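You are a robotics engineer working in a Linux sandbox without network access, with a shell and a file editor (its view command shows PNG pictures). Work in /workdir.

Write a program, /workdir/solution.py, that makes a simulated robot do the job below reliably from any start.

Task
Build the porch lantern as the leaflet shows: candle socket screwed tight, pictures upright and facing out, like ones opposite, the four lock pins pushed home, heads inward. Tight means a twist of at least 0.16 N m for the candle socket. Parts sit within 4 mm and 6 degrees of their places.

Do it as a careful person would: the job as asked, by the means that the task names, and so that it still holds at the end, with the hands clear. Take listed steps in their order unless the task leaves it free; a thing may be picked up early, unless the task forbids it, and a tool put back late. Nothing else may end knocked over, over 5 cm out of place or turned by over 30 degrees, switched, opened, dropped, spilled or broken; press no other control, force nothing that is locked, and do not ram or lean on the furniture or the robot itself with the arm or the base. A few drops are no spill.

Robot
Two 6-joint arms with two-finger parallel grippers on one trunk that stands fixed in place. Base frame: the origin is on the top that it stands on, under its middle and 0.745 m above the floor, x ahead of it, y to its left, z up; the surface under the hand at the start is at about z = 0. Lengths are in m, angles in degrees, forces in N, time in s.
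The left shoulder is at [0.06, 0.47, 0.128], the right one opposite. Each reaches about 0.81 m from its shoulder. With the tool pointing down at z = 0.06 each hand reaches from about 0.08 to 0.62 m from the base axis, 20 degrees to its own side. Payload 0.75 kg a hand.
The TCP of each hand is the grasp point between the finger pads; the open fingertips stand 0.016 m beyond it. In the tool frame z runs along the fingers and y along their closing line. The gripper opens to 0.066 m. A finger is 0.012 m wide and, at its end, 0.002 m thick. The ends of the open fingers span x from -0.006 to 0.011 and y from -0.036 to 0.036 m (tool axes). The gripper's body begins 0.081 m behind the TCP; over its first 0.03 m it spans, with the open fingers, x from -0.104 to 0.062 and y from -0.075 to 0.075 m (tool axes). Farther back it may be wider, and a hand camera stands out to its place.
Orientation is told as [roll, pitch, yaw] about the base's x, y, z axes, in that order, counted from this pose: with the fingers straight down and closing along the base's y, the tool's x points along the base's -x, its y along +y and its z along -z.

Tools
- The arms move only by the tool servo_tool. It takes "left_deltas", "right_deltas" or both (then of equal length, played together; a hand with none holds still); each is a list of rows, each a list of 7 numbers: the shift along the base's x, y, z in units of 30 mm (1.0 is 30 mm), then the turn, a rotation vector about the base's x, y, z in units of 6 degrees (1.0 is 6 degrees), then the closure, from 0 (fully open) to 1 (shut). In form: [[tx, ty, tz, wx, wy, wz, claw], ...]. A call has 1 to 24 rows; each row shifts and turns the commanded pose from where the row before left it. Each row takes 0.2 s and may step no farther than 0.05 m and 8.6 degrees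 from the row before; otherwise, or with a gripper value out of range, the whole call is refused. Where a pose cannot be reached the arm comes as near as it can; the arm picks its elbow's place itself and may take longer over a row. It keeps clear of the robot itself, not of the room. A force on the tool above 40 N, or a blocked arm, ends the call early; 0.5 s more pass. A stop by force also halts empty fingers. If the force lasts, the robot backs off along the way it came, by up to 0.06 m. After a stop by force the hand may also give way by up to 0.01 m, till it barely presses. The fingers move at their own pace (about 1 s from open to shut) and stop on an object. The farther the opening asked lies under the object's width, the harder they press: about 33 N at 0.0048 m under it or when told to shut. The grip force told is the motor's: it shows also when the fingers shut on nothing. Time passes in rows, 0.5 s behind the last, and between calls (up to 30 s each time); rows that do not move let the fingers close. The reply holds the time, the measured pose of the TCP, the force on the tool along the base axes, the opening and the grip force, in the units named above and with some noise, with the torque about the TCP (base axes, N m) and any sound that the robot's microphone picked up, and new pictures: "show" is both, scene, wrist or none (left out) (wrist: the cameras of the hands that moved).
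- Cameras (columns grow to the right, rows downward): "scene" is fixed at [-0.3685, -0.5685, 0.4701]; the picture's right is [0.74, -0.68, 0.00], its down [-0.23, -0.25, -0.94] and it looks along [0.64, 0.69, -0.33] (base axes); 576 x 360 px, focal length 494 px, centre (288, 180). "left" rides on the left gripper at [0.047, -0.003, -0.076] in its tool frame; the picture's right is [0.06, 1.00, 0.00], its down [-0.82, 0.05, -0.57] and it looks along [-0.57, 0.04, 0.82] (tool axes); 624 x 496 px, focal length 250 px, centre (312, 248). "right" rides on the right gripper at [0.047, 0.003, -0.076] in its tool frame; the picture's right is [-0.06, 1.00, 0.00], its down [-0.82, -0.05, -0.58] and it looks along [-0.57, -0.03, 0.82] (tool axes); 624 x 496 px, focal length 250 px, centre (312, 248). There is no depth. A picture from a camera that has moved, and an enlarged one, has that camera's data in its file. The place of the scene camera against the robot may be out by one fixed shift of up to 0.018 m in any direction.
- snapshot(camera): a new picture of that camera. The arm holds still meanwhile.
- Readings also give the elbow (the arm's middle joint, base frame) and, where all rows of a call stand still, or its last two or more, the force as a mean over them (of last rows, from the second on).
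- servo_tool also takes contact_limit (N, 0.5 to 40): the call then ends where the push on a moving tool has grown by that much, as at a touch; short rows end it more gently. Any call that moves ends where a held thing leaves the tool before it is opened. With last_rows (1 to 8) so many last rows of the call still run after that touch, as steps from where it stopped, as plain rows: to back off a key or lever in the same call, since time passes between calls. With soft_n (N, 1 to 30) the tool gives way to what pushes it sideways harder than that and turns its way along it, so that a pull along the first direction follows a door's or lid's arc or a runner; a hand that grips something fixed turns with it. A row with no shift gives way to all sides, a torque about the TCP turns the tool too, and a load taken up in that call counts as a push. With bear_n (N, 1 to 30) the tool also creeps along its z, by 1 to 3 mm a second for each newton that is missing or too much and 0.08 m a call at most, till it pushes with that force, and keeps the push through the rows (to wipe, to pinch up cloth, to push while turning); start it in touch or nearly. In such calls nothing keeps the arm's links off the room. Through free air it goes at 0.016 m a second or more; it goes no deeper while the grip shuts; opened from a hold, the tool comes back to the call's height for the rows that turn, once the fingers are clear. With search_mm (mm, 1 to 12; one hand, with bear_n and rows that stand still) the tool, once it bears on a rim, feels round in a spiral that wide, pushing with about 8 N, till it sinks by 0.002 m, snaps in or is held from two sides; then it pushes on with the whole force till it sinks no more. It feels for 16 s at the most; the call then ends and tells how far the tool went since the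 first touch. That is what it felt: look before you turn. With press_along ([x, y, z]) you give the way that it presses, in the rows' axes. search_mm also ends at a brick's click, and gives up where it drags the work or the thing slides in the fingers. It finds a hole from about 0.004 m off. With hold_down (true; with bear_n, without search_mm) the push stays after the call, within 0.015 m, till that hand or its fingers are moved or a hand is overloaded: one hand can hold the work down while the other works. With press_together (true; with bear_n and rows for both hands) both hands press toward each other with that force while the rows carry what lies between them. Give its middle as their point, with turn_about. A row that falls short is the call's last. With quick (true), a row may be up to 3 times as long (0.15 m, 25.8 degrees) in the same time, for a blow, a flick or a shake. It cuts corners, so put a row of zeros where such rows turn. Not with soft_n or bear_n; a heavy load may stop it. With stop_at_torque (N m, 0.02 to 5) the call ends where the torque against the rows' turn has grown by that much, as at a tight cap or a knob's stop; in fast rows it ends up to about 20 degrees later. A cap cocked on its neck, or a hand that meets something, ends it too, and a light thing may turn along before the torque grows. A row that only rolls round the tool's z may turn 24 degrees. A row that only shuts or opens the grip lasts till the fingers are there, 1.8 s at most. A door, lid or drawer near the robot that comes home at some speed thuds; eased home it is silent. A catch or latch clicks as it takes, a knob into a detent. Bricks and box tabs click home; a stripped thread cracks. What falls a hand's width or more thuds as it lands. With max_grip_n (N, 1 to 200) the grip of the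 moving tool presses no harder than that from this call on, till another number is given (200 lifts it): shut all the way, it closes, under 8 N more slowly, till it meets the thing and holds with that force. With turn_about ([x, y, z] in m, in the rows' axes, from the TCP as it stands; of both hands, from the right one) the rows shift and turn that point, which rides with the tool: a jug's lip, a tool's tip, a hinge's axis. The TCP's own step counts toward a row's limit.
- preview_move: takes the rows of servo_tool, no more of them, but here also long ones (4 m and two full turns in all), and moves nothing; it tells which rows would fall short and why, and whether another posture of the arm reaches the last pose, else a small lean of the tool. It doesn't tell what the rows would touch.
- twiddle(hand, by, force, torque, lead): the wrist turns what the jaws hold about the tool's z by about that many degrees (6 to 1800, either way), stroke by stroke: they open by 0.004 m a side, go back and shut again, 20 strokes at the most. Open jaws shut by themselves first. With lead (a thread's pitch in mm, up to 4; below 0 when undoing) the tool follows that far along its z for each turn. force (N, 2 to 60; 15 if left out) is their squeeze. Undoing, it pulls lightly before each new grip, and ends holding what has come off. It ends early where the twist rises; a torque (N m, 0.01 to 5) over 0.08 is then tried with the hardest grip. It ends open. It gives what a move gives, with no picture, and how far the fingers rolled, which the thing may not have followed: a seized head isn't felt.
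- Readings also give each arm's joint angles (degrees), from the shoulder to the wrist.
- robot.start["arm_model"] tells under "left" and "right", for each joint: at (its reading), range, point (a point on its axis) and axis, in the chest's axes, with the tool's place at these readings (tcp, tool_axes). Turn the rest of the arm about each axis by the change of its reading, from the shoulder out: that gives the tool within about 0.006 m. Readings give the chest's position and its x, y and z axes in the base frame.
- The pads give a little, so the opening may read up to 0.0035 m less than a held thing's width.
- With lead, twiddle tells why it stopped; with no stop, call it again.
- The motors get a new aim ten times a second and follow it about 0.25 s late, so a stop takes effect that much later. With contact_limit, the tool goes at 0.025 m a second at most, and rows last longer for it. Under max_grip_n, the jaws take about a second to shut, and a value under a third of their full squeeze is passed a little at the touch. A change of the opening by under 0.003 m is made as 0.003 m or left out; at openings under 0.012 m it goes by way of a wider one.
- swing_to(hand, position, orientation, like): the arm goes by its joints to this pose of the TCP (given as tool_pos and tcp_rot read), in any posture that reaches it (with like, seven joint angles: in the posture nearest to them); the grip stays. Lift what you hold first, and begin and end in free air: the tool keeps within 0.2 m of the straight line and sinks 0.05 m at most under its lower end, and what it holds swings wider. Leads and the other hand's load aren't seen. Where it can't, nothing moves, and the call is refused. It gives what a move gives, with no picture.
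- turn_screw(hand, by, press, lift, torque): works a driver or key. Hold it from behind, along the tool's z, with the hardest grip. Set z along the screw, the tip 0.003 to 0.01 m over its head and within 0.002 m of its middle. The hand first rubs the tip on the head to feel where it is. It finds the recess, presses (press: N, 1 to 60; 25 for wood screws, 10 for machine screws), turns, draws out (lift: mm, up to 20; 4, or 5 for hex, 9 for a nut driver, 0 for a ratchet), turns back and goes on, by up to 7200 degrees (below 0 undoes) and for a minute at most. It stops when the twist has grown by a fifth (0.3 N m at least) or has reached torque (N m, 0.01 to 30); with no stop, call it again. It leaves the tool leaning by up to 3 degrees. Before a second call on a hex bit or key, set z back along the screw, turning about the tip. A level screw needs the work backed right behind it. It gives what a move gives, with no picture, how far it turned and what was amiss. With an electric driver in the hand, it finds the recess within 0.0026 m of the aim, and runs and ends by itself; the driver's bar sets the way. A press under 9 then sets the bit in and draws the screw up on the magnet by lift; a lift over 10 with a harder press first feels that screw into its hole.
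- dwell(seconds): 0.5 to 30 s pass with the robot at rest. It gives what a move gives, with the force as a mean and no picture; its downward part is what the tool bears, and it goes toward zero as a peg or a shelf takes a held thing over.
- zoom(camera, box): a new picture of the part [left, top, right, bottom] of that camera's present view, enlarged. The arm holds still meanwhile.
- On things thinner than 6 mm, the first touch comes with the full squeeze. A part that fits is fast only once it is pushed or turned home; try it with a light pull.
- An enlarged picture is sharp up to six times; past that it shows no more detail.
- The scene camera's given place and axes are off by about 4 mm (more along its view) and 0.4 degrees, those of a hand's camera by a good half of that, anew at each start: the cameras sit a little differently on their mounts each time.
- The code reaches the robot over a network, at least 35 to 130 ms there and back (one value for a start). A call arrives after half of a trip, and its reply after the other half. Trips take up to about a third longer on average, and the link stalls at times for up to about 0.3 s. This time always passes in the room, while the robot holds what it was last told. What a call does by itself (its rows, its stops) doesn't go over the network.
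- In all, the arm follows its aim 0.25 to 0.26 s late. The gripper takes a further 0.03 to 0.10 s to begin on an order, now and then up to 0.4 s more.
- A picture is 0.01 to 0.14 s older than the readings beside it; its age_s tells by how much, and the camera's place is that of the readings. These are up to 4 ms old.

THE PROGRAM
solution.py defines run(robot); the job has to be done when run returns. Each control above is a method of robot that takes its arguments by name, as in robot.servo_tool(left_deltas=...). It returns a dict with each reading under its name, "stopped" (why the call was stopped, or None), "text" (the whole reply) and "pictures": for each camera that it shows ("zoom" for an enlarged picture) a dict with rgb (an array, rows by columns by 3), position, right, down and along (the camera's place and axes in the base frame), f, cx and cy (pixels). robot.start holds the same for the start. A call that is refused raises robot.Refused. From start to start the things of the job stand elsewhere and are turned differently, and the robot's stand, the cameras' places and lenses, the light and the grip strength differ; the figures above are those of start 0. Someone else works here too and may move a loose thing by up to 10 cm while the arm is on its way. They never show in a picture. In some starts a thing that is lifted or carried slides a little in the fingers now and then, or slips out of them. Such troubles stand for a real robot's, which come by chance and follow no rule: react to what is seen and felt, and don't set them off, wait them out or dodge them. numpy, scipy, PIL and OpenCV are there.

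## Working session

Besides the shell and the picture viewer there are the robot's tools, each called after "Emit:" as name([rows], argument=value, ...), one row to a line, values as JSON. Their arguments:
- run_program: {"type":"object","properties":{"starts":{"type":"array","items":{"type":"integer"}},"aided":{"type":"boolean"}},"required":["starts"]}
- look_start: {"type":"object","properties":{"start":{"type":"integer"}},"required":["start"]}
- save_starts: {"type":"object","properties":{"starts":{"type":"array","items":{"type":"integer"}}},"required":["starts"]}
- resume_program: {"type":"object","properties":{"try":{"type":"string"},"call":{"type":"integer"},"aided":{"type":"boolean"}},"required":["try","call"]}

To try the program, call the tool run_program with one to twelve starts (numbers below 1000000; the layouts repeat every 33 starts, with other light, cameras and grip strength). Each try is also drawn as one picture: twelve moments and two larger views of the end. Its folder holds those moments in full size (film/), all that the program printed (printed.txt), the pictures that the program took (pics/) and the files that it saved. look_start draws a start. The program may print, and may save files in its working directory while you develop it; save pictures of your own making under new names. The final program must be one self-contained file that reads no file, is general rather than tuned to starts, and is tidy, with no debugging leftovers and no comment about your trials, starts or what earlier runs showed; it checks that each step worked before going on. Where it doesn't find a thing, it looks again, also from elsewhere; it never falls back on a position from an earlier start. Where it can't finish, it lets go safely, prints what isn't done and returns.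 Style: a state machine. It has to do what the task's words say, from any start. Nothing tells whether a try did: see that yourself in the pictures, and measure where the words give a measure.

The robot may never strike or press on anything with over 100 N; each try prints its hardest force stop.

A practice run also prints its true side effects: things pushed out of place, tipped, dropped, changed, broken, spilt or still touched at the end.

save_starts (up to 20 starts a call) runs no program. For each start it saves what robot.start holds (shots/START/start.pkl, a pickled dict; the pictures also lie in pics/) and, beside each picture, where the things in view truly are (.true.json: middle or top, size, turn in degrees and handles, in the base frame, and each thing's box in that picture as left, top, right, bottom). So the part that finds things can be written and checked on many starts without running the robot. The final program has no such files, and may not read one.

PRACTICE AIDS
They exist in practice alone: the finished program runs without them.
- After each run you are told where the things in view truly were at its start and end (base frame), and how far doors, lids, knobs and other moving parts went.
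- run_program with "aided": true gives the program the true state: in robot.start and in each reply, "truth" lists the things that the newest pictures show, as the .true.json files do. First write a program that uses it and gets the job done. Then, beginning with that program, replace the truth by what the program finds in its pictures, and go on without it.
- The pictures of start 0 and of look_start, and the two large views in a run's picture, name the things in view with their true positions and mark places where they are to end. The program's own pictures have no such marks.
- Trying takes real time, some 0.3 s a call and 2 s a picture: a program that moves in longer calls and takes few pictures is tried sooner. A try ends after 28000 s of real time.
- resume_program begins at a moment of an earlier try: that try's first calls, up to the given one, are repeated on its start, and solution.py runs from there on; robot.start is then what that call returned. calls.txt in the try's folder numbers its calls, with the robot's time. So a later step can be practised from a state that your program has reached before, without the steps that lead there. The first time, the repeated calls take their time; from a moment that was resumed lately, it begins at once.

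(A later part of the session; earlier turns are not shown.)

```bash
cd /workdir; cat src/i_grips.py
```

```text
# ---------------------------------------------------------------- grips and seats

PINCH = np.array([2.5, 0, 10]) * MM
SPARE = 14 * MM
GRIPPED = spread([1.5, 0.9, 1.5], [1, 1.5, 1])
SLIDING = spread([4, 1.2, 4], [2, 5, 2])
LEANS = (0, 8, 16, 24, 32, 40, 48, 56, -8, -16, -24, -32, -40)
SQUARE = (0, 90, 180, 270)
ROUND = tuple(range(0, 360, 30))


class Grip:
    """The tool's pose in a part's frame when the fingers pinch a point of it."""

    def __init__(self, point, heading, lean, width, cost=0.0, pinch=PINCH):
        rotation = tool_rotation(heading * DEG, lean * DEG)
        self.pose = pose(np.array(point) * MM - rotation @ pinch, rotation)
        self.lean, self.width = lean, width * MM
        self.cost = cost + 0.6 * (lean / 60) ** 2 + 0.25 * (lean < 0)

    def suits(self, shape):
        points = apply(inverse(self.pose), shape.skin)
        return PALM.distance(points).min() > 6 * MM and all(
            FINGER.distance(apply(inverse(finger), points)).min() > MM
            for finger in finger_poses(self.width + 8 * MM))


def low_point(lean, gap):
    """Height of the pinch at which the finger tips keep a gap over the ground."""
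    return gap + 6 * (np.cos(lean * DEG) + abs(np.sin(lean * DEG)))


def all_grips():
    grips = {
        BASE: [Grip((0, 0, BASE_TOP + low_point(lean, 1.5)), heading, lean, 8) for heading in ROUND for lean in LEANS],
        SOCKET: [Grip((0, 0, 23), heading, lean, 42, pinch=PINCH * (0, 0, 1))
                 for heading in ROUND for lean in LEANS],
        CANDLE: [Grip((0, 0, 41), heading, lean, 34) for heading in ROUND for lean in LEANS],
        POST: [Grip((0, 0, height), heading, lean, 22, cost) for heading in SQUARE for lean in LEANS + (64,)
               for height, cost in ((126, 0), (105, 0.1), (80, 0.2))],
        PANEL: [Grip((x, 0, PANEL_HEIGHT - 7), heading, lean, 5, abs(x) / 90) for heading in (0, 180)
                for lean in LEANS + (64, 72, 80, -48, -56) for x in (0, -17, 17, -34, 34)],
        FRAME: [Grip((0, 0, low_point(lean, 2.5)), heading, lean, 24) for heading in (0, 180) for lean in LEANS],
        PIN: [Grip((x, 0, low_point(lean, 3.5)), heading, lean, 12, cost) for heading in (0, 180)
              for lean in LEANS for x, cost in ((-7.5, 0), (-10.5, 0.4))],
    }
    grips[PIN] += [Grip((-6.9, 0, low_point(lean, 7.5)), heading, lean, 14, 0.3)
                   for heading in (90, 270) for lean in LEANS]
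    grips[PANEL] += [Grip((side * 47, 0, height), 90 + side * 90, lean, 5, 0.2) for side in (-1, 1)
                     for height in (130, 100, 65) for lean in (30, 45, 60, 75, 90)]
    return {shape: [grip for grip in found if grip.suits(shape)] for shape, found in grips.items()}


GRIPS = all_grips()


def take_in_hand(body, arm, grip):
    """Notes that the fingers hold a part; their pads centre and square it, but let it slide between them."""
    pads = grip.pose @ pose(PINCH)
    offset = difference(arm.pose() @ pose(PINCH), body.pose() @ pads) * (1, 0, 1, 0, 1, 0)
    axes = adjoint(pads)
    body.put(arm.tool, arm.pose() @ pose(PINCH) @ small_pose(offset) @ inverse(pads),
             *(axes @ covariance @ axes.T for covariance in (GRIPPED, SLIDING)))
    arm.held, arm.grip = body, grip


class Seat:
    """A place for a part: its pose on a parent, and the way in.

    The part first touches `depth` before it is home. Each pair holds a point of the part, a mate,
    and the point of the mate that the first one has to meet there.
    """

    def __init__(self, parent, local, depth=0, pairs=(), play=1.0, way=-UP, lead_in=0):
        self.parent, self.local, self.way, self.body = parent, local, np.array(way, float), None
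        self.depth, self.play, self.lead_in = depth * MM, play * MM, lead_in * MM
        self.keys = np.array([key for key, _, _ in pairs], float).reshape(-1, 3) * MM
        self.mates = [mate for _, mate, _ in pairs]
        self.marks = np.array([mark for _, _, mark in pairs], float).reshape(-1, 3) * MM

    def home(self):
        return self.local if self.parent is None else self.parent.pose() @ self.local

    def targets(self):
        return np.array([apply(mate.pose(), mark) for mate, mark in zip(self.mates, self.marks)])

    def entry(self, gap):
        """The part's pose a gap before the first touch, in line with its mates as they stand."""
        where = self.home() @ pose(-self.way * self.depth)
        if self.mates:
            targets = apply(inverse(where), self.targets())
            keys, spans = self.keys - self.keys.mean(0), targets - targets.mean(0)
            twist = rot_z(np.arctan2(np.cross(keys, spans)[:, 2].sum(), (keys * spans).sum() + 1e-9))
            where = where @ pose(targets.mean(0) - twist @ self.keys.mean(0), twist)
        return where @ pose(-self.way * gap)

    def waiting(self):
        """The part's pose while it is lined up, clear of everything."""
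        if self.way[2]:
            return self.entry(self.lead_in + HOVER)
        return raised(self.entry(HOVER / 2), HOVER / 2)

    def path(self, gap):
        """Like `entry`, but past the first touch it leads over to the home pose."""
        if gap >= 0 or not self.depth:
            return self.entry(gap)
        return blend(self.entry(0), self.home(), -gap / self.depth)

    def across(self):
        return np.eye(3) - np.outer(self.way, self.way)

    def heading(self):
        return self.home()[:3, :3] @ self.way

    def shortfall(self, body):
        """How far a part still has to go along the way in."""
        return (self.home() - body.pose())[:3, 3] @ self.heading()

    def depth_doubt(self, body):
        """The standard deviation of the shortfall."""
        return np.sqrt(self.way @ body.world.doubt(self.parent, body)[:3, :3] @ self.way)

    def doubt(self, body):
        """The standard deviation of the sideways miss where it is largest, as a vector along that miss."""
        worst = np.zeros(3)
        for key, mate in zip(self.keys, self.mates):
            rows = self.across() @ adjoint(pose(-key))[:3]
            values, axes = np.linalg.eigh(rows @ body.world.doubt(mate, body) @ rows.T)
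            worst = max(worst, axes[:, -1] * np.sqrt(values[-1]), key=norm)
        return body.pose()[:3, :3] @ worst


def turned(angle, position):
    return pose(rotation=rot_z(angle * DEG)) @ pose(np.array(position) * MM)


def socket_seats(base):
    return [Seat(base, turned(yaw, (0, 0, BASE_TOP)), STUD_TOP - BASE_TOP,
                 [((0, 0, 0), base, (0, 0, STUD_TOP))], 0.8) for yaw in ROUND]


def candle_seats(socket):
    return [Seat(socket, turned(yaw, (0, 0, SOCKET_FLOOR)), SOCKET_HEIGHT - SOCKET_FLOOR,
                 [((0, 0, 0), socket, (0, 0, SOCKET_HEIGHT))], 1.2) for yaw in ROUND]


def post_seat(base, corner):
    return Seat(base, turned(90 * corner, (-PITCH, -PITCH, BASE_TOP)), POST_FOOT,
                [((0, 0, -POST_FOOT), base, (*CORNERS[corner], BASE_TOP))], 1.0)


def panel_seat(base, posts, side):
    pairs = [((-PANEL_HALF_WIDTH, 0, 0), posts[side], (7, 0, POST_BODY)),
             ((PANEL_HALF_WIDTH, 0, 0), posts[(side + 1) % 4], (0, 7, POST_BODY))]
    return Seat(base, turned(90 * side, (0, -PITCH, BASE_TOP)), POST_BODY, pairs, 0.6,
                lead_in=POST_TOP - POST_BODY)


def frame_seat(base, posts, quarter):
    pairs = [((*corner, 0), posts[(index + quarter) % 4], (0, 0, POST_TOP))
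             for index, corner in enumerate(CORNERS)]
    return Seat(base, turned(90 * quarter, (0, 0, BASE_TOP + POST_BODY)), POST_TOP - POST_BODY, pairs, 1.0)


def pin_seat(post):
    floor = POST_BODY + FRAME_THICKNESS
    return Seat(post, turned(180, (-6, 0, floor)), 26, [((26, 0, 3), post, (6, 0, floor + 3.6))], 0.7,
                (1, 0, 0))


# ---------------------------------------------------------------- choosing the way to move a part

HOVER = 16 * MM
STANDOFF = 25 * MM
LOOSE = 8 * MM
SHORT_STOPS = {PANEL: np.arange(0, 60, 8) * MM, PIN: np.array([0, 12, 17]) * MM}
HAND_GAP = 25 * MM
RELAY_COST = 0.6
PINCHED = 25.8 * MM
NEAR_ENOUGH = 0.535
LONGEST_DRAG = 0.11
FEWEST_GRIPS = 8


class Pinch(Grip):
    """A grip on the head of a started pin and on the far side of its tenon."""

    def __init__(self, heading, lean, out):
        super().__init__((out / MM / 2 - 0.9, 0, low_point(lean, 8.5)), heading, lean, (PINCHED + out) / MM)


class Move:
    """One arm's share in bringing a part on: its grip, and the seat where it lets go.

    The hand opens `short` before the part is home, or once the hand of the move `then` has it.
    """

    def __init__(self, body, arm, grip, seat=None, short=0.0, then=None):
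        self.body, self.arm, self.grip, self.seat = body, arm, grip, seat
        self.short, self.then = short, then


def strain(arm, tools):
    """Cost of reaching a series of tool poses; infinite where one is out of reach."""
    tools = np.array(tools)
    least = arm.room(arm.joints_for(tools)).min(0)
    cost = 2 * np.maximum(0, 1 - least / (14 * DEG)) ** 2 + norm(tools[0][..., :3, 3] - arm.nominal[:3, 3], axis=-1)
    return np.where(least > 0.5 * DEG, cost, np.inf)[()]


def crowding(room, stations):
    """Cost of the narrowest gap round the hand at a series of tool poses, each with its opening."""
    least = FAR
    for tool, opening in stations:
        least = min(least, room.clearance(room.arm.joints_for(tool), opening))
        if least < 2.5 * MM:
            return np.inf
    return max(0, 1 - least / (12 * MM))


def drawn_back(tool, distance=STANDOFF):
    return tool @ pose(-UP * distance)


def take_cost(room, grip, where, lift):
    """Cost of gripping a part at a pose and lifting it."""
    tool, opening = where @ grip.pose, grip.width + SPARE
    cost = strain(room.arm, [tool, drawn_back(tool), raised(tool, lift)])
    return cost + crowding(room, [(tool, opening), (drawn_back(tool), opening)]) if cost < np.inf else cost


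def cheapest(options):
    return min(options, key=lambda option: option[0])


def nearest_arm(arms, point):
    return min(arms, key=lambda arm: norm(arm.nominal[:3, 3] - point))


def hand_gap(first, second):
    """The room between two hands on one part."""
    hands = [[(grip.pose @ finger, FINGER) for finger in finger_poses(grip.width + SPARE)] + [(grip.pose, PALM)]
             for grip in (first, second)]
    return min(shape.distance(apply(inverse(where) @ frame, other.skin)).min()
               for (where, shape), (frame, other) in itertools.product(*hands))


class Planner:
    """Finds the chain of grips that brings one of some like parts into one of some seats.

    A hold is an arm with a grip. Tall parts change holds in the air, the others on the table.
    After failures, some noise on the costs makes the next try a different one.
    """

    def __init__(self, world, bodies, seats, noise=0.0):
        self.world, self.bodies, self.seats, self.shape = world, bodies, seats, bodies[0].shape
        self.holds, self.noise = list(itertools.product(world.arms, GRIPS[self.shape])), noise
        self.awkwardness = np.array([grip.cost for _, grip in self.holds]) + noise * RANDOM.random(len(self.holds))
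        self.rooms = {(arm, body): Room(arm, [body, *world.arms], slack=7 * MM)
                      for arm in world.arms for body in bodies}
        self.in_air = self.shape in (POST, PANEL)
        self.shorts = SHORT_STOPS.get(self.shape, np.zeros(1))

    def leave_cost(self, arm, grip, seat, shorts, via):
        """Cost of moving a part from a pose into its seat, and how early the hand best lets go."""
        home, opening, best = seat.home(), grip.width + LOOSE, (np.inf, 0.0)
        if self.shape is SOCKET and seat.parent and grip.lean:
            return best
        effort = strain(arm, [via @ grip.pose, home @ grip.pose, drawn_back(home @ grip.pose)])
        for short in shorts:
            cost, tool = effort + short / (30 * MM), home @ pose(-seat.way * short) @ grip.pose
            if cost < best[0]:
                cost += crowding(self.rooms[arm, self.bodies[0]], [
                    (tool, opening), (tool, grip.width), (drawn_back(tool), opening), (via @ grip.pose, opening)])
                best = min(best, (cost, short))
        return best

    def beginning(self, arm, grip):
        """The cheapest way to get a part into a hold: its cost and the part."""
        for holder in self.world.arms:
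            if holder.held:
                return 0.0 if holder is arm and holder.grip is grip else np.inf, holder.held
        return cheapest((take_cost(self.rooms[arm, body], grip, body.pose(), body.sunk + HOVER), body)
                        for body in self.bodies)

    def endings(self, seat):
        """For each hold the cost of going on into a seat, how early the hand lets go, and the seat."""
        shorts, waiting = self.shorts, seat.waiting()
        if self.shape is PIN and not (seat.parent and self.finish(seat, shorts[-1])):
            shorts = shorts[:1]
        return [(*self.leave_cost(arm, grip, seat, shorts, waiting), seat) for arm, grip in self.holds]

    def finish(self, seat, out):
        """The best move for a part that stands some way out of its seat, or None."""
        out = max(out, 0)
        body, where, options = self.bodies[0], seat.home() @ pose(-seat.way * out), [(np.inf, None)]
        for (arm, grip), awkwardness in zip(self.holds, self.awkwardness):
            cost = take_cost(self.rooms[arm, body], grip, where, 0.0) + awkwardness
            if cost < cheapest(options)[0]:
                more, short = self.leave_cost(arm, grip, seat, self.shorts[self.shorts < max(out - LOOSE, MM)], where)
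                options.append((cost + more, Move(body, arm, grip, seat, short)))
        for arm, heading, lean in itertools.product(self.world.arms, (90, 270), LEANS) if self.shape is PIN else ():
            grip = Pinch(heading, lean, out)
            cost = take_cost(self.rooms[arm, body], grip, where, 0.0) + grip.cost + self.noise * RANDOM.random()
            options.append((cost, Move(body, arm, grip, seat)))
        return cheapest(options)[1]

    def relay_places(self):
        """Poses of the part at which it can change holds."""
        if self.in_air:
            turns = [rot_z(yaw * DEG) @ rot_y(tilt * DEG) for yaw in range(0, 360, 15) for tilt in (0, 25, -25, 50, -50)]
            return np.array([pose(spot - rotation @ self.shape.centre, rotation) for rotation in turns
                             for spot in lattice((0.18, 0.26, 0.34), (-0.12, 0, 0.12), (0.17, 0.24, 0.31))])
        spots = free_spots(self.rooms[self.world.arms[0], self.bodies[0]], self.shape.radius)
        return np.array([pose(spot, rot_z(yaw * DEG)) for spot in spots for yaw in ROUND]).reshape(-1, 4, 4)

    def relay_costs(self, places):
        """The cost of each hold at each place, and the least cost of changing from each hold to each."""
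        reach = np.array([strain(arm, [places @ grip.pose, drawn_back(places @ grip.pose, 2 * STANDOFF)])
                          for arm, grip in self.holds], np.float32)
        reach += 0.3 * (1 - places[:, 2, 2])
        changes = np.array([(reach[:, row < np.inf] + row[row < np.inf]).min(1, initial=np.inf) for row in reach])
        if self.in_air:
            sides = np.array([arm.side for arm, _ in self.holds])
            changes[sides[:, None] == sides] = np.inf
            for point, least in (((0, 0, 0.01), 0.055), ((0, 0, -0.12), 0.2)):
                points = np.array([apply(grip.pose, point) for _, grip in self.holds])
                changes[norm(points[:, None] - points, axis=2) < least] = np.inf
        return reach, changes / 2 + RELAY_COST

    def relay_fits(self, body, where, giving, taking):
        """Whether both holds have room at a place."""
        if not self.in_air:
            return sum(take_cost(self.rooms[arm, body], grip, where, HOVER) for arm, grip in (giving, taking)) < 3.5
        (giver, first), (taker, second) = giving, taking
        joints = giver.joints_for(where @ first.pose)
        if self.rooms[giver, body].clearance(joints, first.width, (self.shape, inverse(first.pose))) < 22 * MM:
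            return False
        room = Room(taker, [body, *self.world.arms], giver.solids(joints, first.width))
        return all(room.clearance(taker.joints_for(drawn_back(where @ second.pose, back)),
                                  second.width + SPARE) > 18 * MM for back in (0, 2 * STANDOFF))

    def relay_place(self, body, places, reach, first, second):
        """A place with room for the change between two holds, or None."""
        giving, taking = self.holds[first], self.holds[second]
        if self.in_air and hand_gap(giving[1], taking[1]) < HAND_GAP:
            return None
        costs = reach[first] + reach[second]
        ranked = np.argsort(costs)[:min((costs < np.inf).sum(), 150)]
        tried = np.unique((np.linspace(0, 1, 14) ** 2 * (len(ranked) - 1)).astype(int))
        return next((place for place in places[ranked[tried]] if self.relay_fits(body, place, giving, taking)), None)

    def relayed_chain(self, costs, starts):
        """The cheapest chain whose changes of hold all have a place: its holds, its cost and those places."""
        places, found = self.relay_places(), {}
        reach, changes = self.relay_costs(places)
        costs = costs.copy()
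        costs[2:, 2:] = changes + self.awkwardness
        for _ in range(600):
            chain, cost = cheapest_chain(costs)
            holds = [node - 2 for node in chain[1:-1]]
            for pair in zip(holds, holds[1:]):
                if pair not in found:
                    found[pair] = self.relay_place(starts[holds[0]][1], places, reach, *pair)
                if found[pair] is None:
                    costs[pair[0] + 2, pair[1] + 2] = np.inf
                    break
            else:
                return cost, holds, found
        return np.inf, [], found

    def best(self):
        """The cost of the best chain, and its first move; None if there is none."""
        starts = [self.beginning(*hold) for hold in self.holds]
        ends = [cheapest(options) for options in zip(*map(self.endings, self.seats))]
        costs = np.full((len(self.holds) + 2,) * 2, np.inf)
        costs[0, 2:] = [start[0] for start in starts] + self.awkwardness
        costs[2:, 1] = [end[0] for end in ends]
        chain, cost = cheapest_chain(costs)
        holds, places = [node - 2 for node in chain[1:-1]], {}
        if cost > costs[0].min() + costs[:, 1].min() + RELAY_COST + 0.4:
            cost, holds, places = cheapest([(cost, holds, places), self.relayed_chain(costs, starts)])
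        if not holds:
            return cost, None
        body, (_, short, seat) = starts[holds[0]][1], ends[holds[0]]
        if len(holds) == 1:
            return cost, Move(body, *self.holds[holds[0]], seat, short)
        then = Move(body, *self.holds[holds[1]]) if self.in_air else None
        return cost, Move(body, *self.holds[holds[0]], Seat(None, places[holds[0], holds[1]]), then=then)


def free_spots(room, radius):
    """Places on the table with room for a thing of some size."""
    low = room.cloud[room.cloud[:, 2] < 0.2, :2]
    return [spot for spot in lattice(np.arange(0.12, 0.5, 0.04), np.arange(-0.28, 0.5, 0.04), [0])
            if norm(low - spot[:2], axis=1).min() > radius + 0.03]


def set_down(arm):
    """Lowers what a hand holds to a free place on the table."""
    body, room = arm.held, Room(arm)
    spots = sorted(free_spots(room, body.shape.radius), key=lambda spot: norm(spot - body.middle()))
    for spot, yaw in itertools.product(spots, (0, 45, -45, 90, -90)):
        rotation = rot_z(yaw * DEG) @ body.pose()[:3, :3]
        height = HOVER - (body.shape.corners @ rotation[2]).min()
        joints = arm.joints_for(pose(spot + UP * height, rotation) @ inverse(body.local))
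        if arm.room(joints) > 5 * DEG and room.clearance(joints) > TRAVEL_MARGIN:
            travel(arm, joints)
            break
    arm.shift(-UP * (body.corners()[:, 2].min() + MM))


def plan_drag(world, base):
    """A move that draws a far base nearer by its stud, as far as there is room; None if none is worth it."""
    shoulders = np.array([arm.nominal[:2, 3] for arm in world.arms])
    clouds = [apply(where, shape.skin) for where, shape, _ in world.solids([base, *world.arms])]

    def gaps(shift):
        back = inverse(pose(shift) @ base.pose())
        return np.array([LANTERN.distance(apply(back, cloud)).min() for cloud in clouds])

    def farness(shift):
        return norm(base.pose()[:2, 3] + shift[:2] - shoulders, axis=1) @ (1, 0.5) + 0.4 * norm(shift)
    if norm(base.pose()[:2, 3] - shoulders[0]) < NEAR_ENOUGH:
        return None
    heights = np.array([cloud[:, 2].max() for cloud in clouds])
    needed = np.minimum(gaps(np.zeros(3)) - 2 * MM, np.clip(heights / 3, 18 * MM, 60 * MM))
    shifts = [shift for shift in lattice(*[np.arange(-LONGEST_DRAG, LONGEST_DRAG, 0.01)] * 2, [0])
              if 0.02 < norm(shift) < LONGEST_DRAG and farness(shift) < farness(0 * shift) - 0.01]
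    for shift in sorted(shifts, key=farness):
        if (gaps(shift) > needed).all() and all(gaps(shift * share).min() > 12 * MM for share in (0.25, 0.5, 0.75)):
            return Planner(world, [base], [Seat(None, pose(shift) @ base.pose())]).best()[1]
    return None


def plan_clearing(world, pin, base, used_up):
    """A move that takes a pin from where the built lantern would shut it in; None if it would not."""
    rooms = [Room(arm, [pin, *used_up, *world.arms], [(base.pose(), LANTERN)], 7 * MM) for arm in world.arms]

    def choices(where):
        return sum(take_cost(room, grip, where, HOVER) < np.inf for room in rooms for grip in GRIPS[PIN])
    if choices(pin.pose()) >= FEWEST_GRIPS:
        return None
    spots = free_spots(Room(world.arms[0], [pin, *world.arms]), 2 * PIN.radius)
    spots.sort(key=lambda spot: abs(norm(spot - nearest_arm(world.arms, pin.middle()).nominal[:3, 3]) - 0.42)
               - min(norm(spot - base.middle()), 0.22))
    places = (pose(spot, rot_z(yaw * DEG)) for spot in spots for yaw in (0, 60, 120, 180, 240, 300))
    roomy = (place for place in places if choices(place) > 2 * FEWEST_GRIPS)
    seats = [Seat(None, place) for place in itertools.islice(roomy, 6)]
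    return Planner(world, [pin], seats).best()[1] if seats else None


def plan_move(world, bodies, seats, noise):
    """The next move for some like parts; far seats come first, since filled near ones bar the way."""
    groups = [seats]
    if bodies[0].shape in (POST, PIN):
        arm = nearest_arm(world.arms, np.mean([seat.home()[:3, 3] for seat in seats], 0) + bodies[0].middle())
        groups = [[seat] for seat in sorted(seats, key=lambda seat: -norm((seat.home() - arm.nominal)[:3, 3]))]
    moves = (Planner(world, bodies, group, noise).best()[1] for group in groups)
    return next(filter(None, moves), None)
```

```bash
cd /workdir; cat src/z_job.py
```

```text
# ---------------------------------------------------------------- the job

TIGHT = 0.29
MOST_SETBACKS = 8
MOST_ROUNDS = 120
MOST_WINDING = 8 * 360 * DEG
PLAYS = {SOCKET: spread([0.3, 0.3, 1.5], 0.5), CANDLE: spread([0.5, 0.5, 2], [0.7, 0.7, 5]),
         POST: spread(0.3, [0.5, 0.5, 1.5]), PANEL: spread(0.6, 0.5), FRAME: spread(0.8, 0.4),
         PIN: spread([2, 0.4, 0.4], 3)}
JOSTLED = spread([1, 1, 0.05], [0.05, 0.05, 0.6])


class Job:
    """The state machine. Each state is a method that returns the next state.

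    `choose` settles what comes next. A part goes by `approach`, `grasp`, `carry`, `align`, `insert`,
    `press`, `release` and `verify`. A state whose check fails leads to `recover`.
    """

    def __init__(self, robot):
        self.world = World()
        self.link = Link(robot, self.world)
        self.left, self.right = (Arm(self.world, self.link, name) for name in ('left', 'right'))
        self.eyes = Eyes(self.world, self.link)
        add = self.world.add
        self.base, self.frame = add('base', BASE), add('frame', FRAME)
        self.socket, self.candle = add('socket', SOCKET), add('candle', CANDLE)
        self.holder, self.rack = add('post holder', POST_HOLDER), add('panel holder', PANEL_HOLDER)
        self.leaflet = add('leaflet', LEAFLET)
        self.posts = [add('post', POST) for _ in range(4)]
        self.panels = [add('panel', PANEL) for _ in range(4)]
        self.pins = [add('pin', PIN) for _ in range(4)]
        self.parts = [self.socket, self.candle, *self.posts, *self.panels, self.frame, *self.pins]
        self.post_seats = [post_seat(self.base, corner) for corner in range(4)]
        self.panel_seats, self.frame_seats, self.pin_seats = [], [], []
        self.state, self.move, self.passed = 'calibrate', None, set()
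        self.rounds, self.setbacks, self.wound = 0, 0, 0.0

    def run(self):
        while self.state:
            try:
                self.state = getattr(self, self.state)()
            except (StepFailed, np.linalg.LinAlgError) as failure:
                print(f'{self.state}: {failure}')
                self.setbacks += 1
                self.state = 'recover' if self.setbacks < MOST_SETBACKS else 'give_up'

    # ------------------------------------------------------------ helpers

    def other(self, arm):
        return self.right if arm is self.left else self.left

    def park(self, arm):
        joints = np.array([-25 * arm.side, -42, 108, 0, 80, 0]) * DEG
        if norm(joints - arm.joints) > 0.1:
            travel(arm, joints)

    def free_arm(self, point):
        """The empty hand that is nearest to a point, with the other one out of its way."""
        arm = nearest_arm([arm for arm in self.world.arms if not arm.held], point)
        if not self.other(arm).held:
            self.park(self.other(arm))
        return arm

    def noise(self):
        return min(0.5 * self.setbacks, 2)

    def back_off(self, arm, opening):
        """Opens the fingers and draws the hand back."""
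        arm.held = None
        arm.set_opening(min(opening, WIDEST))
        arm.shift(-arm.pose()[:3, 2] * STANDOFF, 6 * MM)

    # ------------------------------------------------------------ getting to know the table

    def calibrate(self):
        """Finds the base and learns from it how the arms truly stand."""
        self.world.floor, self.world.area[1, 0] = TALLEST, 0.52
        self.base.known = False
        for arm in self.world.arms:
            arm.doubt_calibration()
            arm.anchor()
            if arm.pose()[2, 3] < 0.28:
                arm.glide(raised(arm.pose(), 0.29 - arm.pose()[2, 3]), 0.02)
        self.park(self.right)
        for _ in range(8):
            if not self.base.known:
                self.eyes.scan(self.left, [self.base], np.array([0.34, 0.08, 0]))
        if not self.base.known:
            raise StepFailed('the base was not found')
        album = self.eyes.calibrate(self.left, self.base, 6)
        self.park(self.left)
        album += self.eyes.calibrate(self.right, self.base, 6)
        self.eyes.recalibrate(self.base, album)
        self.passed.add('calibrate')
        return 'survey'

    def survey(self):
        """Looks over the table till every thing is found, first round where a lost one was last."""
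        wanted = [body for body in self.world.bodies if not body.known and body is not self.rack]
        if 'survey' in self.passed:
            wanted = [body for body in wanted if body is not self.leaflet]
        self.eyes.times_seen[:] = 0
        for view, side in enumerate([-1] * 3 + [1] * 4 + [-1, -1, 1, 1] * 3):
            missing = [body for body in wanted if not body.known]
            if not missing:
                break
            self.world.floor = min(max(2 * body.shape.half[2] for body in missing) + 0.03, TALLEST)
            focus = missing[0].last_place if view < 5 else None
            self.eyes.scan(self.free_arm(np.array([0.3, side, 0]) if focus is None else focus), missing, focus)
            self.fill_holders()
        self.passed.add('survey')
        self.world.floor, self.world.area = 0.0, WORK_AREA
        missing = [body for body in wanted if not body.known and body is not self.leaflet]
        if missing:
            raise StepFailed(f'the {missing[0].name} was not found')
        return 'choose'

    def fill_holders(self):
        """A found holder tells where its posts are, and the panels where their holder is."""
        if self.holder.known and 'posts' not in self.passed:
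            self.passed.add('posts')
            for post, place in zip(self.posts, POST_PLACES):
                post.put(self.holder, self.holder.pose() @ pose(place * MM), IN_HOLDER)
                post.sunk = POST_FOOT * MM
        if all(panel.known for panel in self.panels) and not self.rack.known:
            rails = np.array([apply(panel.pose(), UP * PANEL_HEIGHT * MM) for panel in self.panels])
            across = np.linalg.svd(rails[:, :2] - rails[:, :2].mean(0))[2][0]
            normals = np.array([panel.pose()[:2, 1] for panel in self.panels])
            normal = np.sign(normals @ across) @ normals * np.sign(across @ rails[0, :2])
            where = pose(rails.mean(0) * (1, 1, 0), rot_z(np.arctan2(-normal[0], normal[1])))
            self.rack.put(None, where, spread([7, 5, 0.3], [0.1, 0.1, 2.5]), SHOVED)
            for panel, slot, rail in zip(self.panels, RACK_SLOTS, sorted(apply(inverse(where), rails)[:, 1] / MM)):
                lean = np.clip((slot - rail) / PANEL_HEIGHT, -3 * DEG, 3 * DEG)
                panel.put(self.rack, where @ pose(np.array([0, slot, RACK_FLOOR]) * MM, rot_x(lean)), IN_RACK)
                panel.sunk = 18 * MM

    def study_posts(self):
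        """Looks at the posts' heads from three sides for their grooves and holes."""
        posts, arm, lines = [post for post in self.posts if not post.seat], self.free_arm(self.holder.middle()), []
        for _ in range(3):
            heads = np.vstack([apply(post.pose(), box(12, 12, 110, POST_TOP) * MM) for post in posts])
            self.eyes.aim(arm, heads, posts, (0.16, 0.26), lines, steep=0.65)
            self.eyes.look(arm.camera, [self.holder], heads)
            for post in posts:
                self.eyes.orient(post)
            lines.append(self.eyes.line_of_sight(arm.camera, heads))
        if not all(post.votes.any() for post in posts):
            raise StepFailed('the grooves of the posts were not made out')
        return 'choose'

    def study_panels(self):
        """Reads the panels' pictures, and settles their sides by the way the frame is best put on."""
        for attempt in range(10):
            unread = [panel for panel in self.panels if not panel.kind]
            if not unread:
                break
            panel = max(unread, key=lambda body: norm(body.middle()[:2]))
            facing = np.sign(panel.pose()[:3, 1] @ panel.middle()) * (-1 if attempt % 3 == 2 else 1)
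            motif, arm = apply(panel.pose(), MOTIF[::7] * (1, facing, 1)), self.free_arm(panel.middle())
            self.eyes.aim(arm, motif, distances=(0.2, 0.32), steep=0.85)
            self.eyes.look(arm.camera, [self.rack, *unread])
            for panel in unread:
                self.eyes.identify(panel)
        if sorted(str(panel.kind) for panel in self.panels) != ['maple', 'maple', 'pine', 'pine']:
            for panel in self.panels:
                panel.kind = None
            raise StepFailed('the pictures on the panels were not made out')
        posts = [seat.body for seat in self.post_seats]
        quarter = min((0, 1), key=lambda first: Planner(
            self.world, [self.frame], [frame_seat(self.base, posts, first + half) for half in (0, 2)]).best()[0])
        self.frame_seats = [frame_seat(self.base, posts, quarter + half) for half in (0, 2)]
        self.panel_seats = [panel_seat(self.base, posts, (quarter + side) % 4) for side in range(4)]
        self.pin_seats = [pin_seat(post) for post in posts]
        return 'choose'

    # ------------------------------------------------------------ settling what comes next

    def next_step(self):
        """The parts and the seats of the first step of the leaflet that is not done."""
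        maples, pines = ([panel for panel in self.panels if panel.kind in (kind, None)] for kind in ('maple', 'pine'))
        steps = [([self.socket], socket_seats(self.base)), ([self.candle], candle_seats(self.socket)),
                 (self.posts, self.post_seats), (maples, self.panel_seats[::2]), (pines, self.panel_seats[1::2]),
                 ([self.frame], self.frame_seats), (self.pins, self.pin_seats)]
        for parts, seats in steps:
            bodies = [body for body in parts if not body.seat]
            if bodies:
                return bodies, [seat for seat in seats if not seat.body]
        return [], []

    def room_making_move(self):
        """A move that brings a far base nearer, or a pin out from behind it; each is tried once."""
        for body in self.pins if self.candle.fast else [self.base]:
            if body not in self.passed and not body.seat:
                self.passed.add(body)
                move = plan_drag(self.world, body) if body is self.base else \
                    plan_clearing(self.world, body, self.base, [*self.posts, *self.panels, self.frame])
                if move:
                    return move
        return None

    def choose(self):
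        """Settles which part comes next, and with which hand and grip."""
        self.rounds += 1
        if self.rounds > MOST_ROUNDS:
            return 'give_up'
        if 'calibrate' not in self.passed:
            return 'calibrate'
        if 'survey' not in self.passed or not all(body.known for body in (self.base, self.holder, *self.parts)):
            return 'survey'
        bodies, seats = self.next_step()
        started = [body for body in self.parts if body.seat and not body.fast]
        held = [arm.held for arm in self.world.arms if arm.held]
        self.move = None if held or started else self.room_making_move()
        if self.move:
            return 'approach'
        if started:
            seat = started[0].seat
            self.move = Planner(self.world, started[:1], [seat], self.noise()).finish(seat, seat.shortfall(started[0]))
        elif not bodies:
            return 'inspect'
        elif bodies[0].shape is POST and not all(post.votes.any() for post in bodies):
            return 'study_posts'
        elif bodies[0].shape is PANEL and not self.panel_seats:
            return 'study_panels'
        else:
            self.move = plan_move(self.world, held or bodies, seats, self.noise())
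        if not self.move:
            raise StepFailed(f'no grip brings the {(started or bodies)[0].name} to its place')
        return 'carry' if held else 'approach'

    # ------------------------------------------------------------ taking a part

    def approach(self):
        """Brings the open hand to the part, and looks at it twice on the way."""
        body, arm, grip = self.move.body, self.move.arm, self.move.grip
        if self.other(arm).held is not body:
            self.park(self.other(arm))
        arm.set_opening(min(grip.width + SPARE, WIDEST))
        for back in (70 * MM, STANDOFF):
            before = body.pose()
            joints = arm.joints_for(drawn_back(before @ grip.pose, back))
            if back > STANDOFF and Room(arm).clearance(joints) < 10 * MM:
                continue
            travel(arm, joints)
            if not any(body in self.eyes.look(arm.camera, [body], margin=margin) for margin in (0.025, 0.08)):
                if body.parent is None:
                    body.lose()
                raise StepFailed(f'the {body.name} is not where it was')
            if body.shape is POST and self.eyes.orient(body) or norm(difference(before, body.pose())[:3]) > 12 * MM:
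                raise StepFailed(f'the {body.name} does not stand as planned')
        return 'pinch' if isinstance(grip, Pinch) else 'grasp'

    def reach_in(self):
        """Moves the open fingers round the part."""
        arm, goal = self.move.arm, self.move.body.pose() @ self.move.grip.pose
        if arm.advance(goal, apply(goal, [PINCH]), goal[:3, 2], 3.5 * MM, patience=12 * MM) > 3 * MM:
            arm.shift(-goal[:3, 2] * STANDOFF)
            raise StepFailed(f'the fingers did not get round the {self.move.body.name}')

    def grasp(self):
        """Closes the fingers on the part and takes it from where it is."""
        body, arm, grip = self.move.body, self.move.arm, self.move.grip
        self.reach_in()
        arm.set_opening(0)
        if abs(arm.opening + 1.2 * MM - grip.width) > 1.8 * MM:
            self.back_off(arm, grip.width + SPARE)
            raise StepFailed(f'the fingers did not close on the {body.name}')
        take_in_hand(body, arm, grip)
        giver = self.other(arm)
        if body is self.base:
            return 'drag'
        if body.seat:
            return 'screw' if body is self.socket else 'press'
        if giver.held:
            self.back_off(giver, giver.grip.width + SPARE)
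            self.park(giver)
            self.eyes.look(arm.camera, [body])
            return 'choose'
        self.eyes.look(arm.camera, [body])
        arm.shift((body.pose()[:3, 2] if body.sunk else UP) * (body.sunk + HOVER))
        body.sunk = 0.0
        body.loosen(body.slack / 16)
        self.eyes.look(arm.camera, [body])
        return 'carry'

    def drag(self):
        """Slides the base over the table."""
        self.move.arm.shift((self.move.seat.home() - self.base.pose())[:3, 3] * (1, 1, 0))
        return 'release'

    def carry(self):
        """Takes the part to just before its seat, or to where the other hand is to take it."""
        body, arm, seat = self.move.body, self.move.arm, self.move.seat
        self.park(self.other(arm))
        travel(arm, arm.joints_for((seat.home() if self.move.then else seat.waiting()) @ inverse(body.local)))
        body.loosen(body.slack / 36)
        if not self.move.then:
            return 'align' if seat.mates else 'press'
        for camera in (arm.camera, self.eyes.scene):
            self.eyes.look(camera, [body])
        self.move = self.move.then
        return 'approach'

    # ------------------------------------------------------------ putting it in

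    def tool_goal(self, gap):
        """The tool's pose that brings the held part to a gap before its first touch."""
        return self.move.seat.path(gap) @ inverse(self.move.body.local)

    def sight(self, cameras):
        """Measures the held part against its mates, as a whole and where they are to meet."""
        body, seat = self.move.body, self.move.seat
        pairs = np.stack([apply(body.pose(), seat.keys), seat.targets()], axis=1)
        for camera in cameras:
            self.eyes.look(camera, [body, *seat.mates], np.vstack([body.corners(), *pairs]), 0.02)
            for pair in pairs:
                if norm(seat.doubt(body)) > 0.4 * seat.play:
                    self.eyes.look(camera, [body, *seat.mates], pair, 0.02)

    def align(self):
        """Lines the part up with its seat, by its own hand's camera and from the side."""
        body, arm, seat = self.move.body, self.move.arm, self.move.seat
        self.sight([arm.camera, self.eyes.scene])
        for _ in range(2):
            doubt, observer = seat.doubt(body), self.other(arm)
            if norm(doubt) > 0.55 * seat.play:
                points = np.vstack([apply(body.pose(), seat.keys), seat.targets()])
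                points = np.vstack([points + offset for offset in box(8, 8, -4, 12) * MM])
                future = arm.solids(arm.joints_for(self.tool_goal(self.move.short - seat.depth)))
                self.eyes.aim(observer, points, unlike=[doubt / norm(doubt)], extra=future, steep=0.4)
                self.sight([observer.camera])
        return 'insert'

    def feed(self, gap, step, way=None, **options):
        """Moves the held part along its seat's way to a gap; gives what is left of that way."""
        goal, seat = self.tool_goal(gap), self.move.seat
        keys = apply(goal @ self.move.body.local, seat.keys if seat.mates else [(0, 0, 0)])
        return self.move.arm.advance(goal, keys, seat.heading() if way is None else way, step, **options)

    def insert(self):
        """Starts the part in its seat, and feels whether it goes in."""
        body, arm, seat = self.move.body, self.move.arm, self.move.seat
        if body.shape is PIN:
            self.feed(HOVER / 2, 2 * MM, -UP)
        else:
            if seat.lead_in:
                self.feed(seat.lead_in - 5 * MM, 2.5 * MM)
            self.feed(10 * MM, 3 * MM)
        self.sight([arm.camera])
        reach = min(seat.depth - self.move.short, 7 * MM)
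        if self.feed(-reach, 1.8 * MM, guided=reach - 3 * MM) > reach - 3.5 * MM:
            raise StepFailed(f'the {body.name} did not go in')
        body.seat, seat.body = seat, body
        return 'screw' if body is self.socket else 'press'

    def press(self):
        """Moves the part on till it is home, or as near to that as the hand can go."""
        seat, short = self.move.seat, self.move.short
        beyond = 0.0 if short else 4 * MM if seat.parent and seat.way[2] else 1.5 * MM
        self.feed(short - seat.depth - beyond, 5 * MM, guided=np.inf, patience=8 * MM)
        return 'release'

    def pinch(self):
        """Squeezes a pin home between its head and the far side of the tenon."""
        pin, arm, grip = self.move.body, self.move.arm, self.move.grip
        self.reach_in()
        arm.close_along(grip.width + 2 * MM, PINCHED, pin.seat.heading() * (grip.width - PINCHED) / 2)
        arm.set_opening(0)
        out = arm.opening + 1.2 * MM - PINCHED
        if out > -1.5 * MM:
            pin.put(pin.seat.parent, pin.seat.home() @ pose((-max(out, 0), 0, 0)), spread(0.5, 2), PLAYS[PIN])
        self.back_off(arm, arm.opening + SPARE)
        if abs(out) > 1.5 * MM:
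            raise StepFailed('the pin did not go home')
        return 'verify'

    def screw(self):
        """Turns the socket by one stroke, and presses on it so that the base does not turn along."""
        arm, tight = self.move.arm, False
        arm.relax()
        arm.push(-UP * 9 * MM)
        end = arm.joints[5] + Room(arm, [self.base]).free_roll(1, self.move.grip.width + SPARE)
        self.wound += max(end - arm.joints[5], 90 * DEG)
        if arm.roll(end - arm.joints[5], 5 * DEG, stop_at_torque=0.1):
            arm.relax()
            arm.push(-UP * 9 * MM)
            for _ in range(int((end - arm.joints[5]) / (2 * DEG))):
                arm.roll(2 * DEG, 1.1 * DEG)
                tight = arm.twist() > TIGHT
                if tight:
                    break
        self.base.loosen(spread([1, 1, 0], [0, 0, 2]))
        return 'release' if tight else 'regrip'

    def regrip(self):
        """Lets go of the socket and turns the hand back for the next stroke."""
        arm, grip = self.move.arm, self.move.grip
        self.let_go(grip.width + SPARE)
        if self.wound > MOST_WINDING:
            self.socket.unseat()
            self.socket.sunk, self.wound = 8 * MM, 0.0
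            raise StepFailed('the socket does not come tight')
        arm.roll(Room(arm, [self.base]).free_roll(-1, grip.width + SPARE), 8 * DEG)
        self.eyes.look(arm.camera, [self.socket, self.base])
        spin = yaw_of(inverse(self.socket.pose()) @ arm.pose() @ inverse(grip.pose))
        self.socket.put(self.base, self.socket.pose() @ pose(rotation=rot_z(spin)), PLAYS[SOCKET])
        return 'grasp'

    def let_go(self, opening):
        """Leaves the part in its seat or on the table."""
        body, arm, seat = self.move.body, self.move.arm, self.move.seat
        where = body.pose()
        arm.relax()
        if body.seat:
            out = max(seat.shortfall(body), 0) if body.shape in (PIN, SOCKET) else 0
            body.put(seat.parent, seat.home() @ pose(-seat.way * out), PLAYS[body.shape])
            self.base.loosen(JOSTLED)
        else:
            resting = pose(where[:3, 3] * (1, 1, 0), rot_z(yaw_of(where)))
            body.put(None, resting, spread([1.5, 1.5, 0.3], [0.2, 0.2, 5]), SHOVED)
        self.back_off(arm, opening)

    def release(self):
        """Lets go; how far in the part has come is then left to the pictures."""
        body, seat = self.move.body, self.move.seat
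        out = max(seat.shortfall(body), 0) if body.shape is not PIN else 0
        self.let_go(self.move.grip.width + LOOSE)
        if body.seat:
            body.loosen(spread(np.abs(seat.way) * (3 + out / MM / 2), 0))
        return 'verify'

    # ------------------------------------------------------------ checking

    def examine(self, body, arm):
        """Looks at a part, also from new places, till it is clear how it sits; False if it does not show."""
        seen, lines = False, []
        for view in range(4):
            if view > 1:
                self.eyes.aim(arm, body.corners(), [body], unlike=lines, steep=0.5)
            camera = self.eyes.scene if view == 1 else arm.camera
            seen |= body in self.eyes.look(camera, [body, self.base], body.corners(), 0.03)
            lines.append(self.eyes.line_of_sight(arm.camera, body.corners()))
            if seen and (not body.seat or body.seat.depth_doubt(body) < MM):
                break
        return seen

    def verify(self):
        """Checks that the part sits where it should; else it is pressed again, or taken out."""
        body, seat = self.move.body, self.move.body.seat
        if not self.examine(body, self.move.arm):
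            body.lose()
            raise StepFailed(f'the {body.name} is not where it was left')
        if seat:
            out = seat.shortfall(body)
            if out > seat.depth - 2 * MM:
                body.unseat()
                body.sunk = max(seat.depth + seat.lead_in - out, 0) * abs(seat.way[2])
                raise StepFailed(f'the {body.name} is not in its seat')
            body.fast = out < 2.5 * MM
            if body.fast:
                self.setbacks = 0
            elif not self.move.short:
                raise StepFailed(f'the {body.name} stands {out / MM:.0f} mm out')
        return 'choose'

    def inspect(self):
        """Looks the finished lantern over, and takes the hands away."""
        arm = self.free_arm(self.base.middle())
        for pin in self.pins:
            pin.loosen(PLAYS[PIN])
        heads = np.vstack([pin.corners() for pin in self.pins])
        self.eyes.aim(arm, heads, self.pins, (0.2, 0.35), steep=0.9)
        self.eyes.look(arm.camera, [self.frame, *self.pins])
        for pin in self.pins:
            pin.fast = pin.seat.shortfall(pin) < 3 * MM
        if not all(pin.fast for pin in self.pins):
            raise StepFailed('a pin has come out again')
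        return 'finish'

    # ------------------------------------------------------------ when a step fails

    def recover(self):
        """Frees a held part from its seat, or the hand from a seated part, for a new try."""
        for arm in self.world.arms:
            arm.anchor()
            body, seat = arm.held, self.move and self.move.seat
            if body and (body.seat or body is self.base):
                self.let_go(arm.grip.width + LOOSE)
            elif body:
                body.loosen(body.slack / 9)
                if seat and seat.mates and norm((seat.waiting() - body.pose())[:3, 3]) < 0.06:
                    arm.shift(-seat.heading() * max(seat.depth + seat.lead_in + 12 * MM - seat.shortfall(body), 5 * MM))
        return 'choose'

    def give_up(self):
        """Sets down what a hand still holds."""
        for arm in self.world.arms:
            with contextlib.suppress(StepFailed):
                if arm.held and not arm.held.seat and arm.held is not self.base:
                    set_down(arm)
            with contextlib.suppress(StepFailed):
                if arm.held:
                    self.back_off(arm, arm.grip.width + SPARE)
        return 'finish'

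    def finish(self):
        for arm in self.world.arms:
            with contextlib.suppress(StepFailed):
                self.park(arm)
        undone = [body.name for body in self.parts if not body.fast]
        print('Not in place: ' + ', '.join(undone) if undone else 'The lantern is built.')
        return None


def run(robot):
    Job(robot).run()
```

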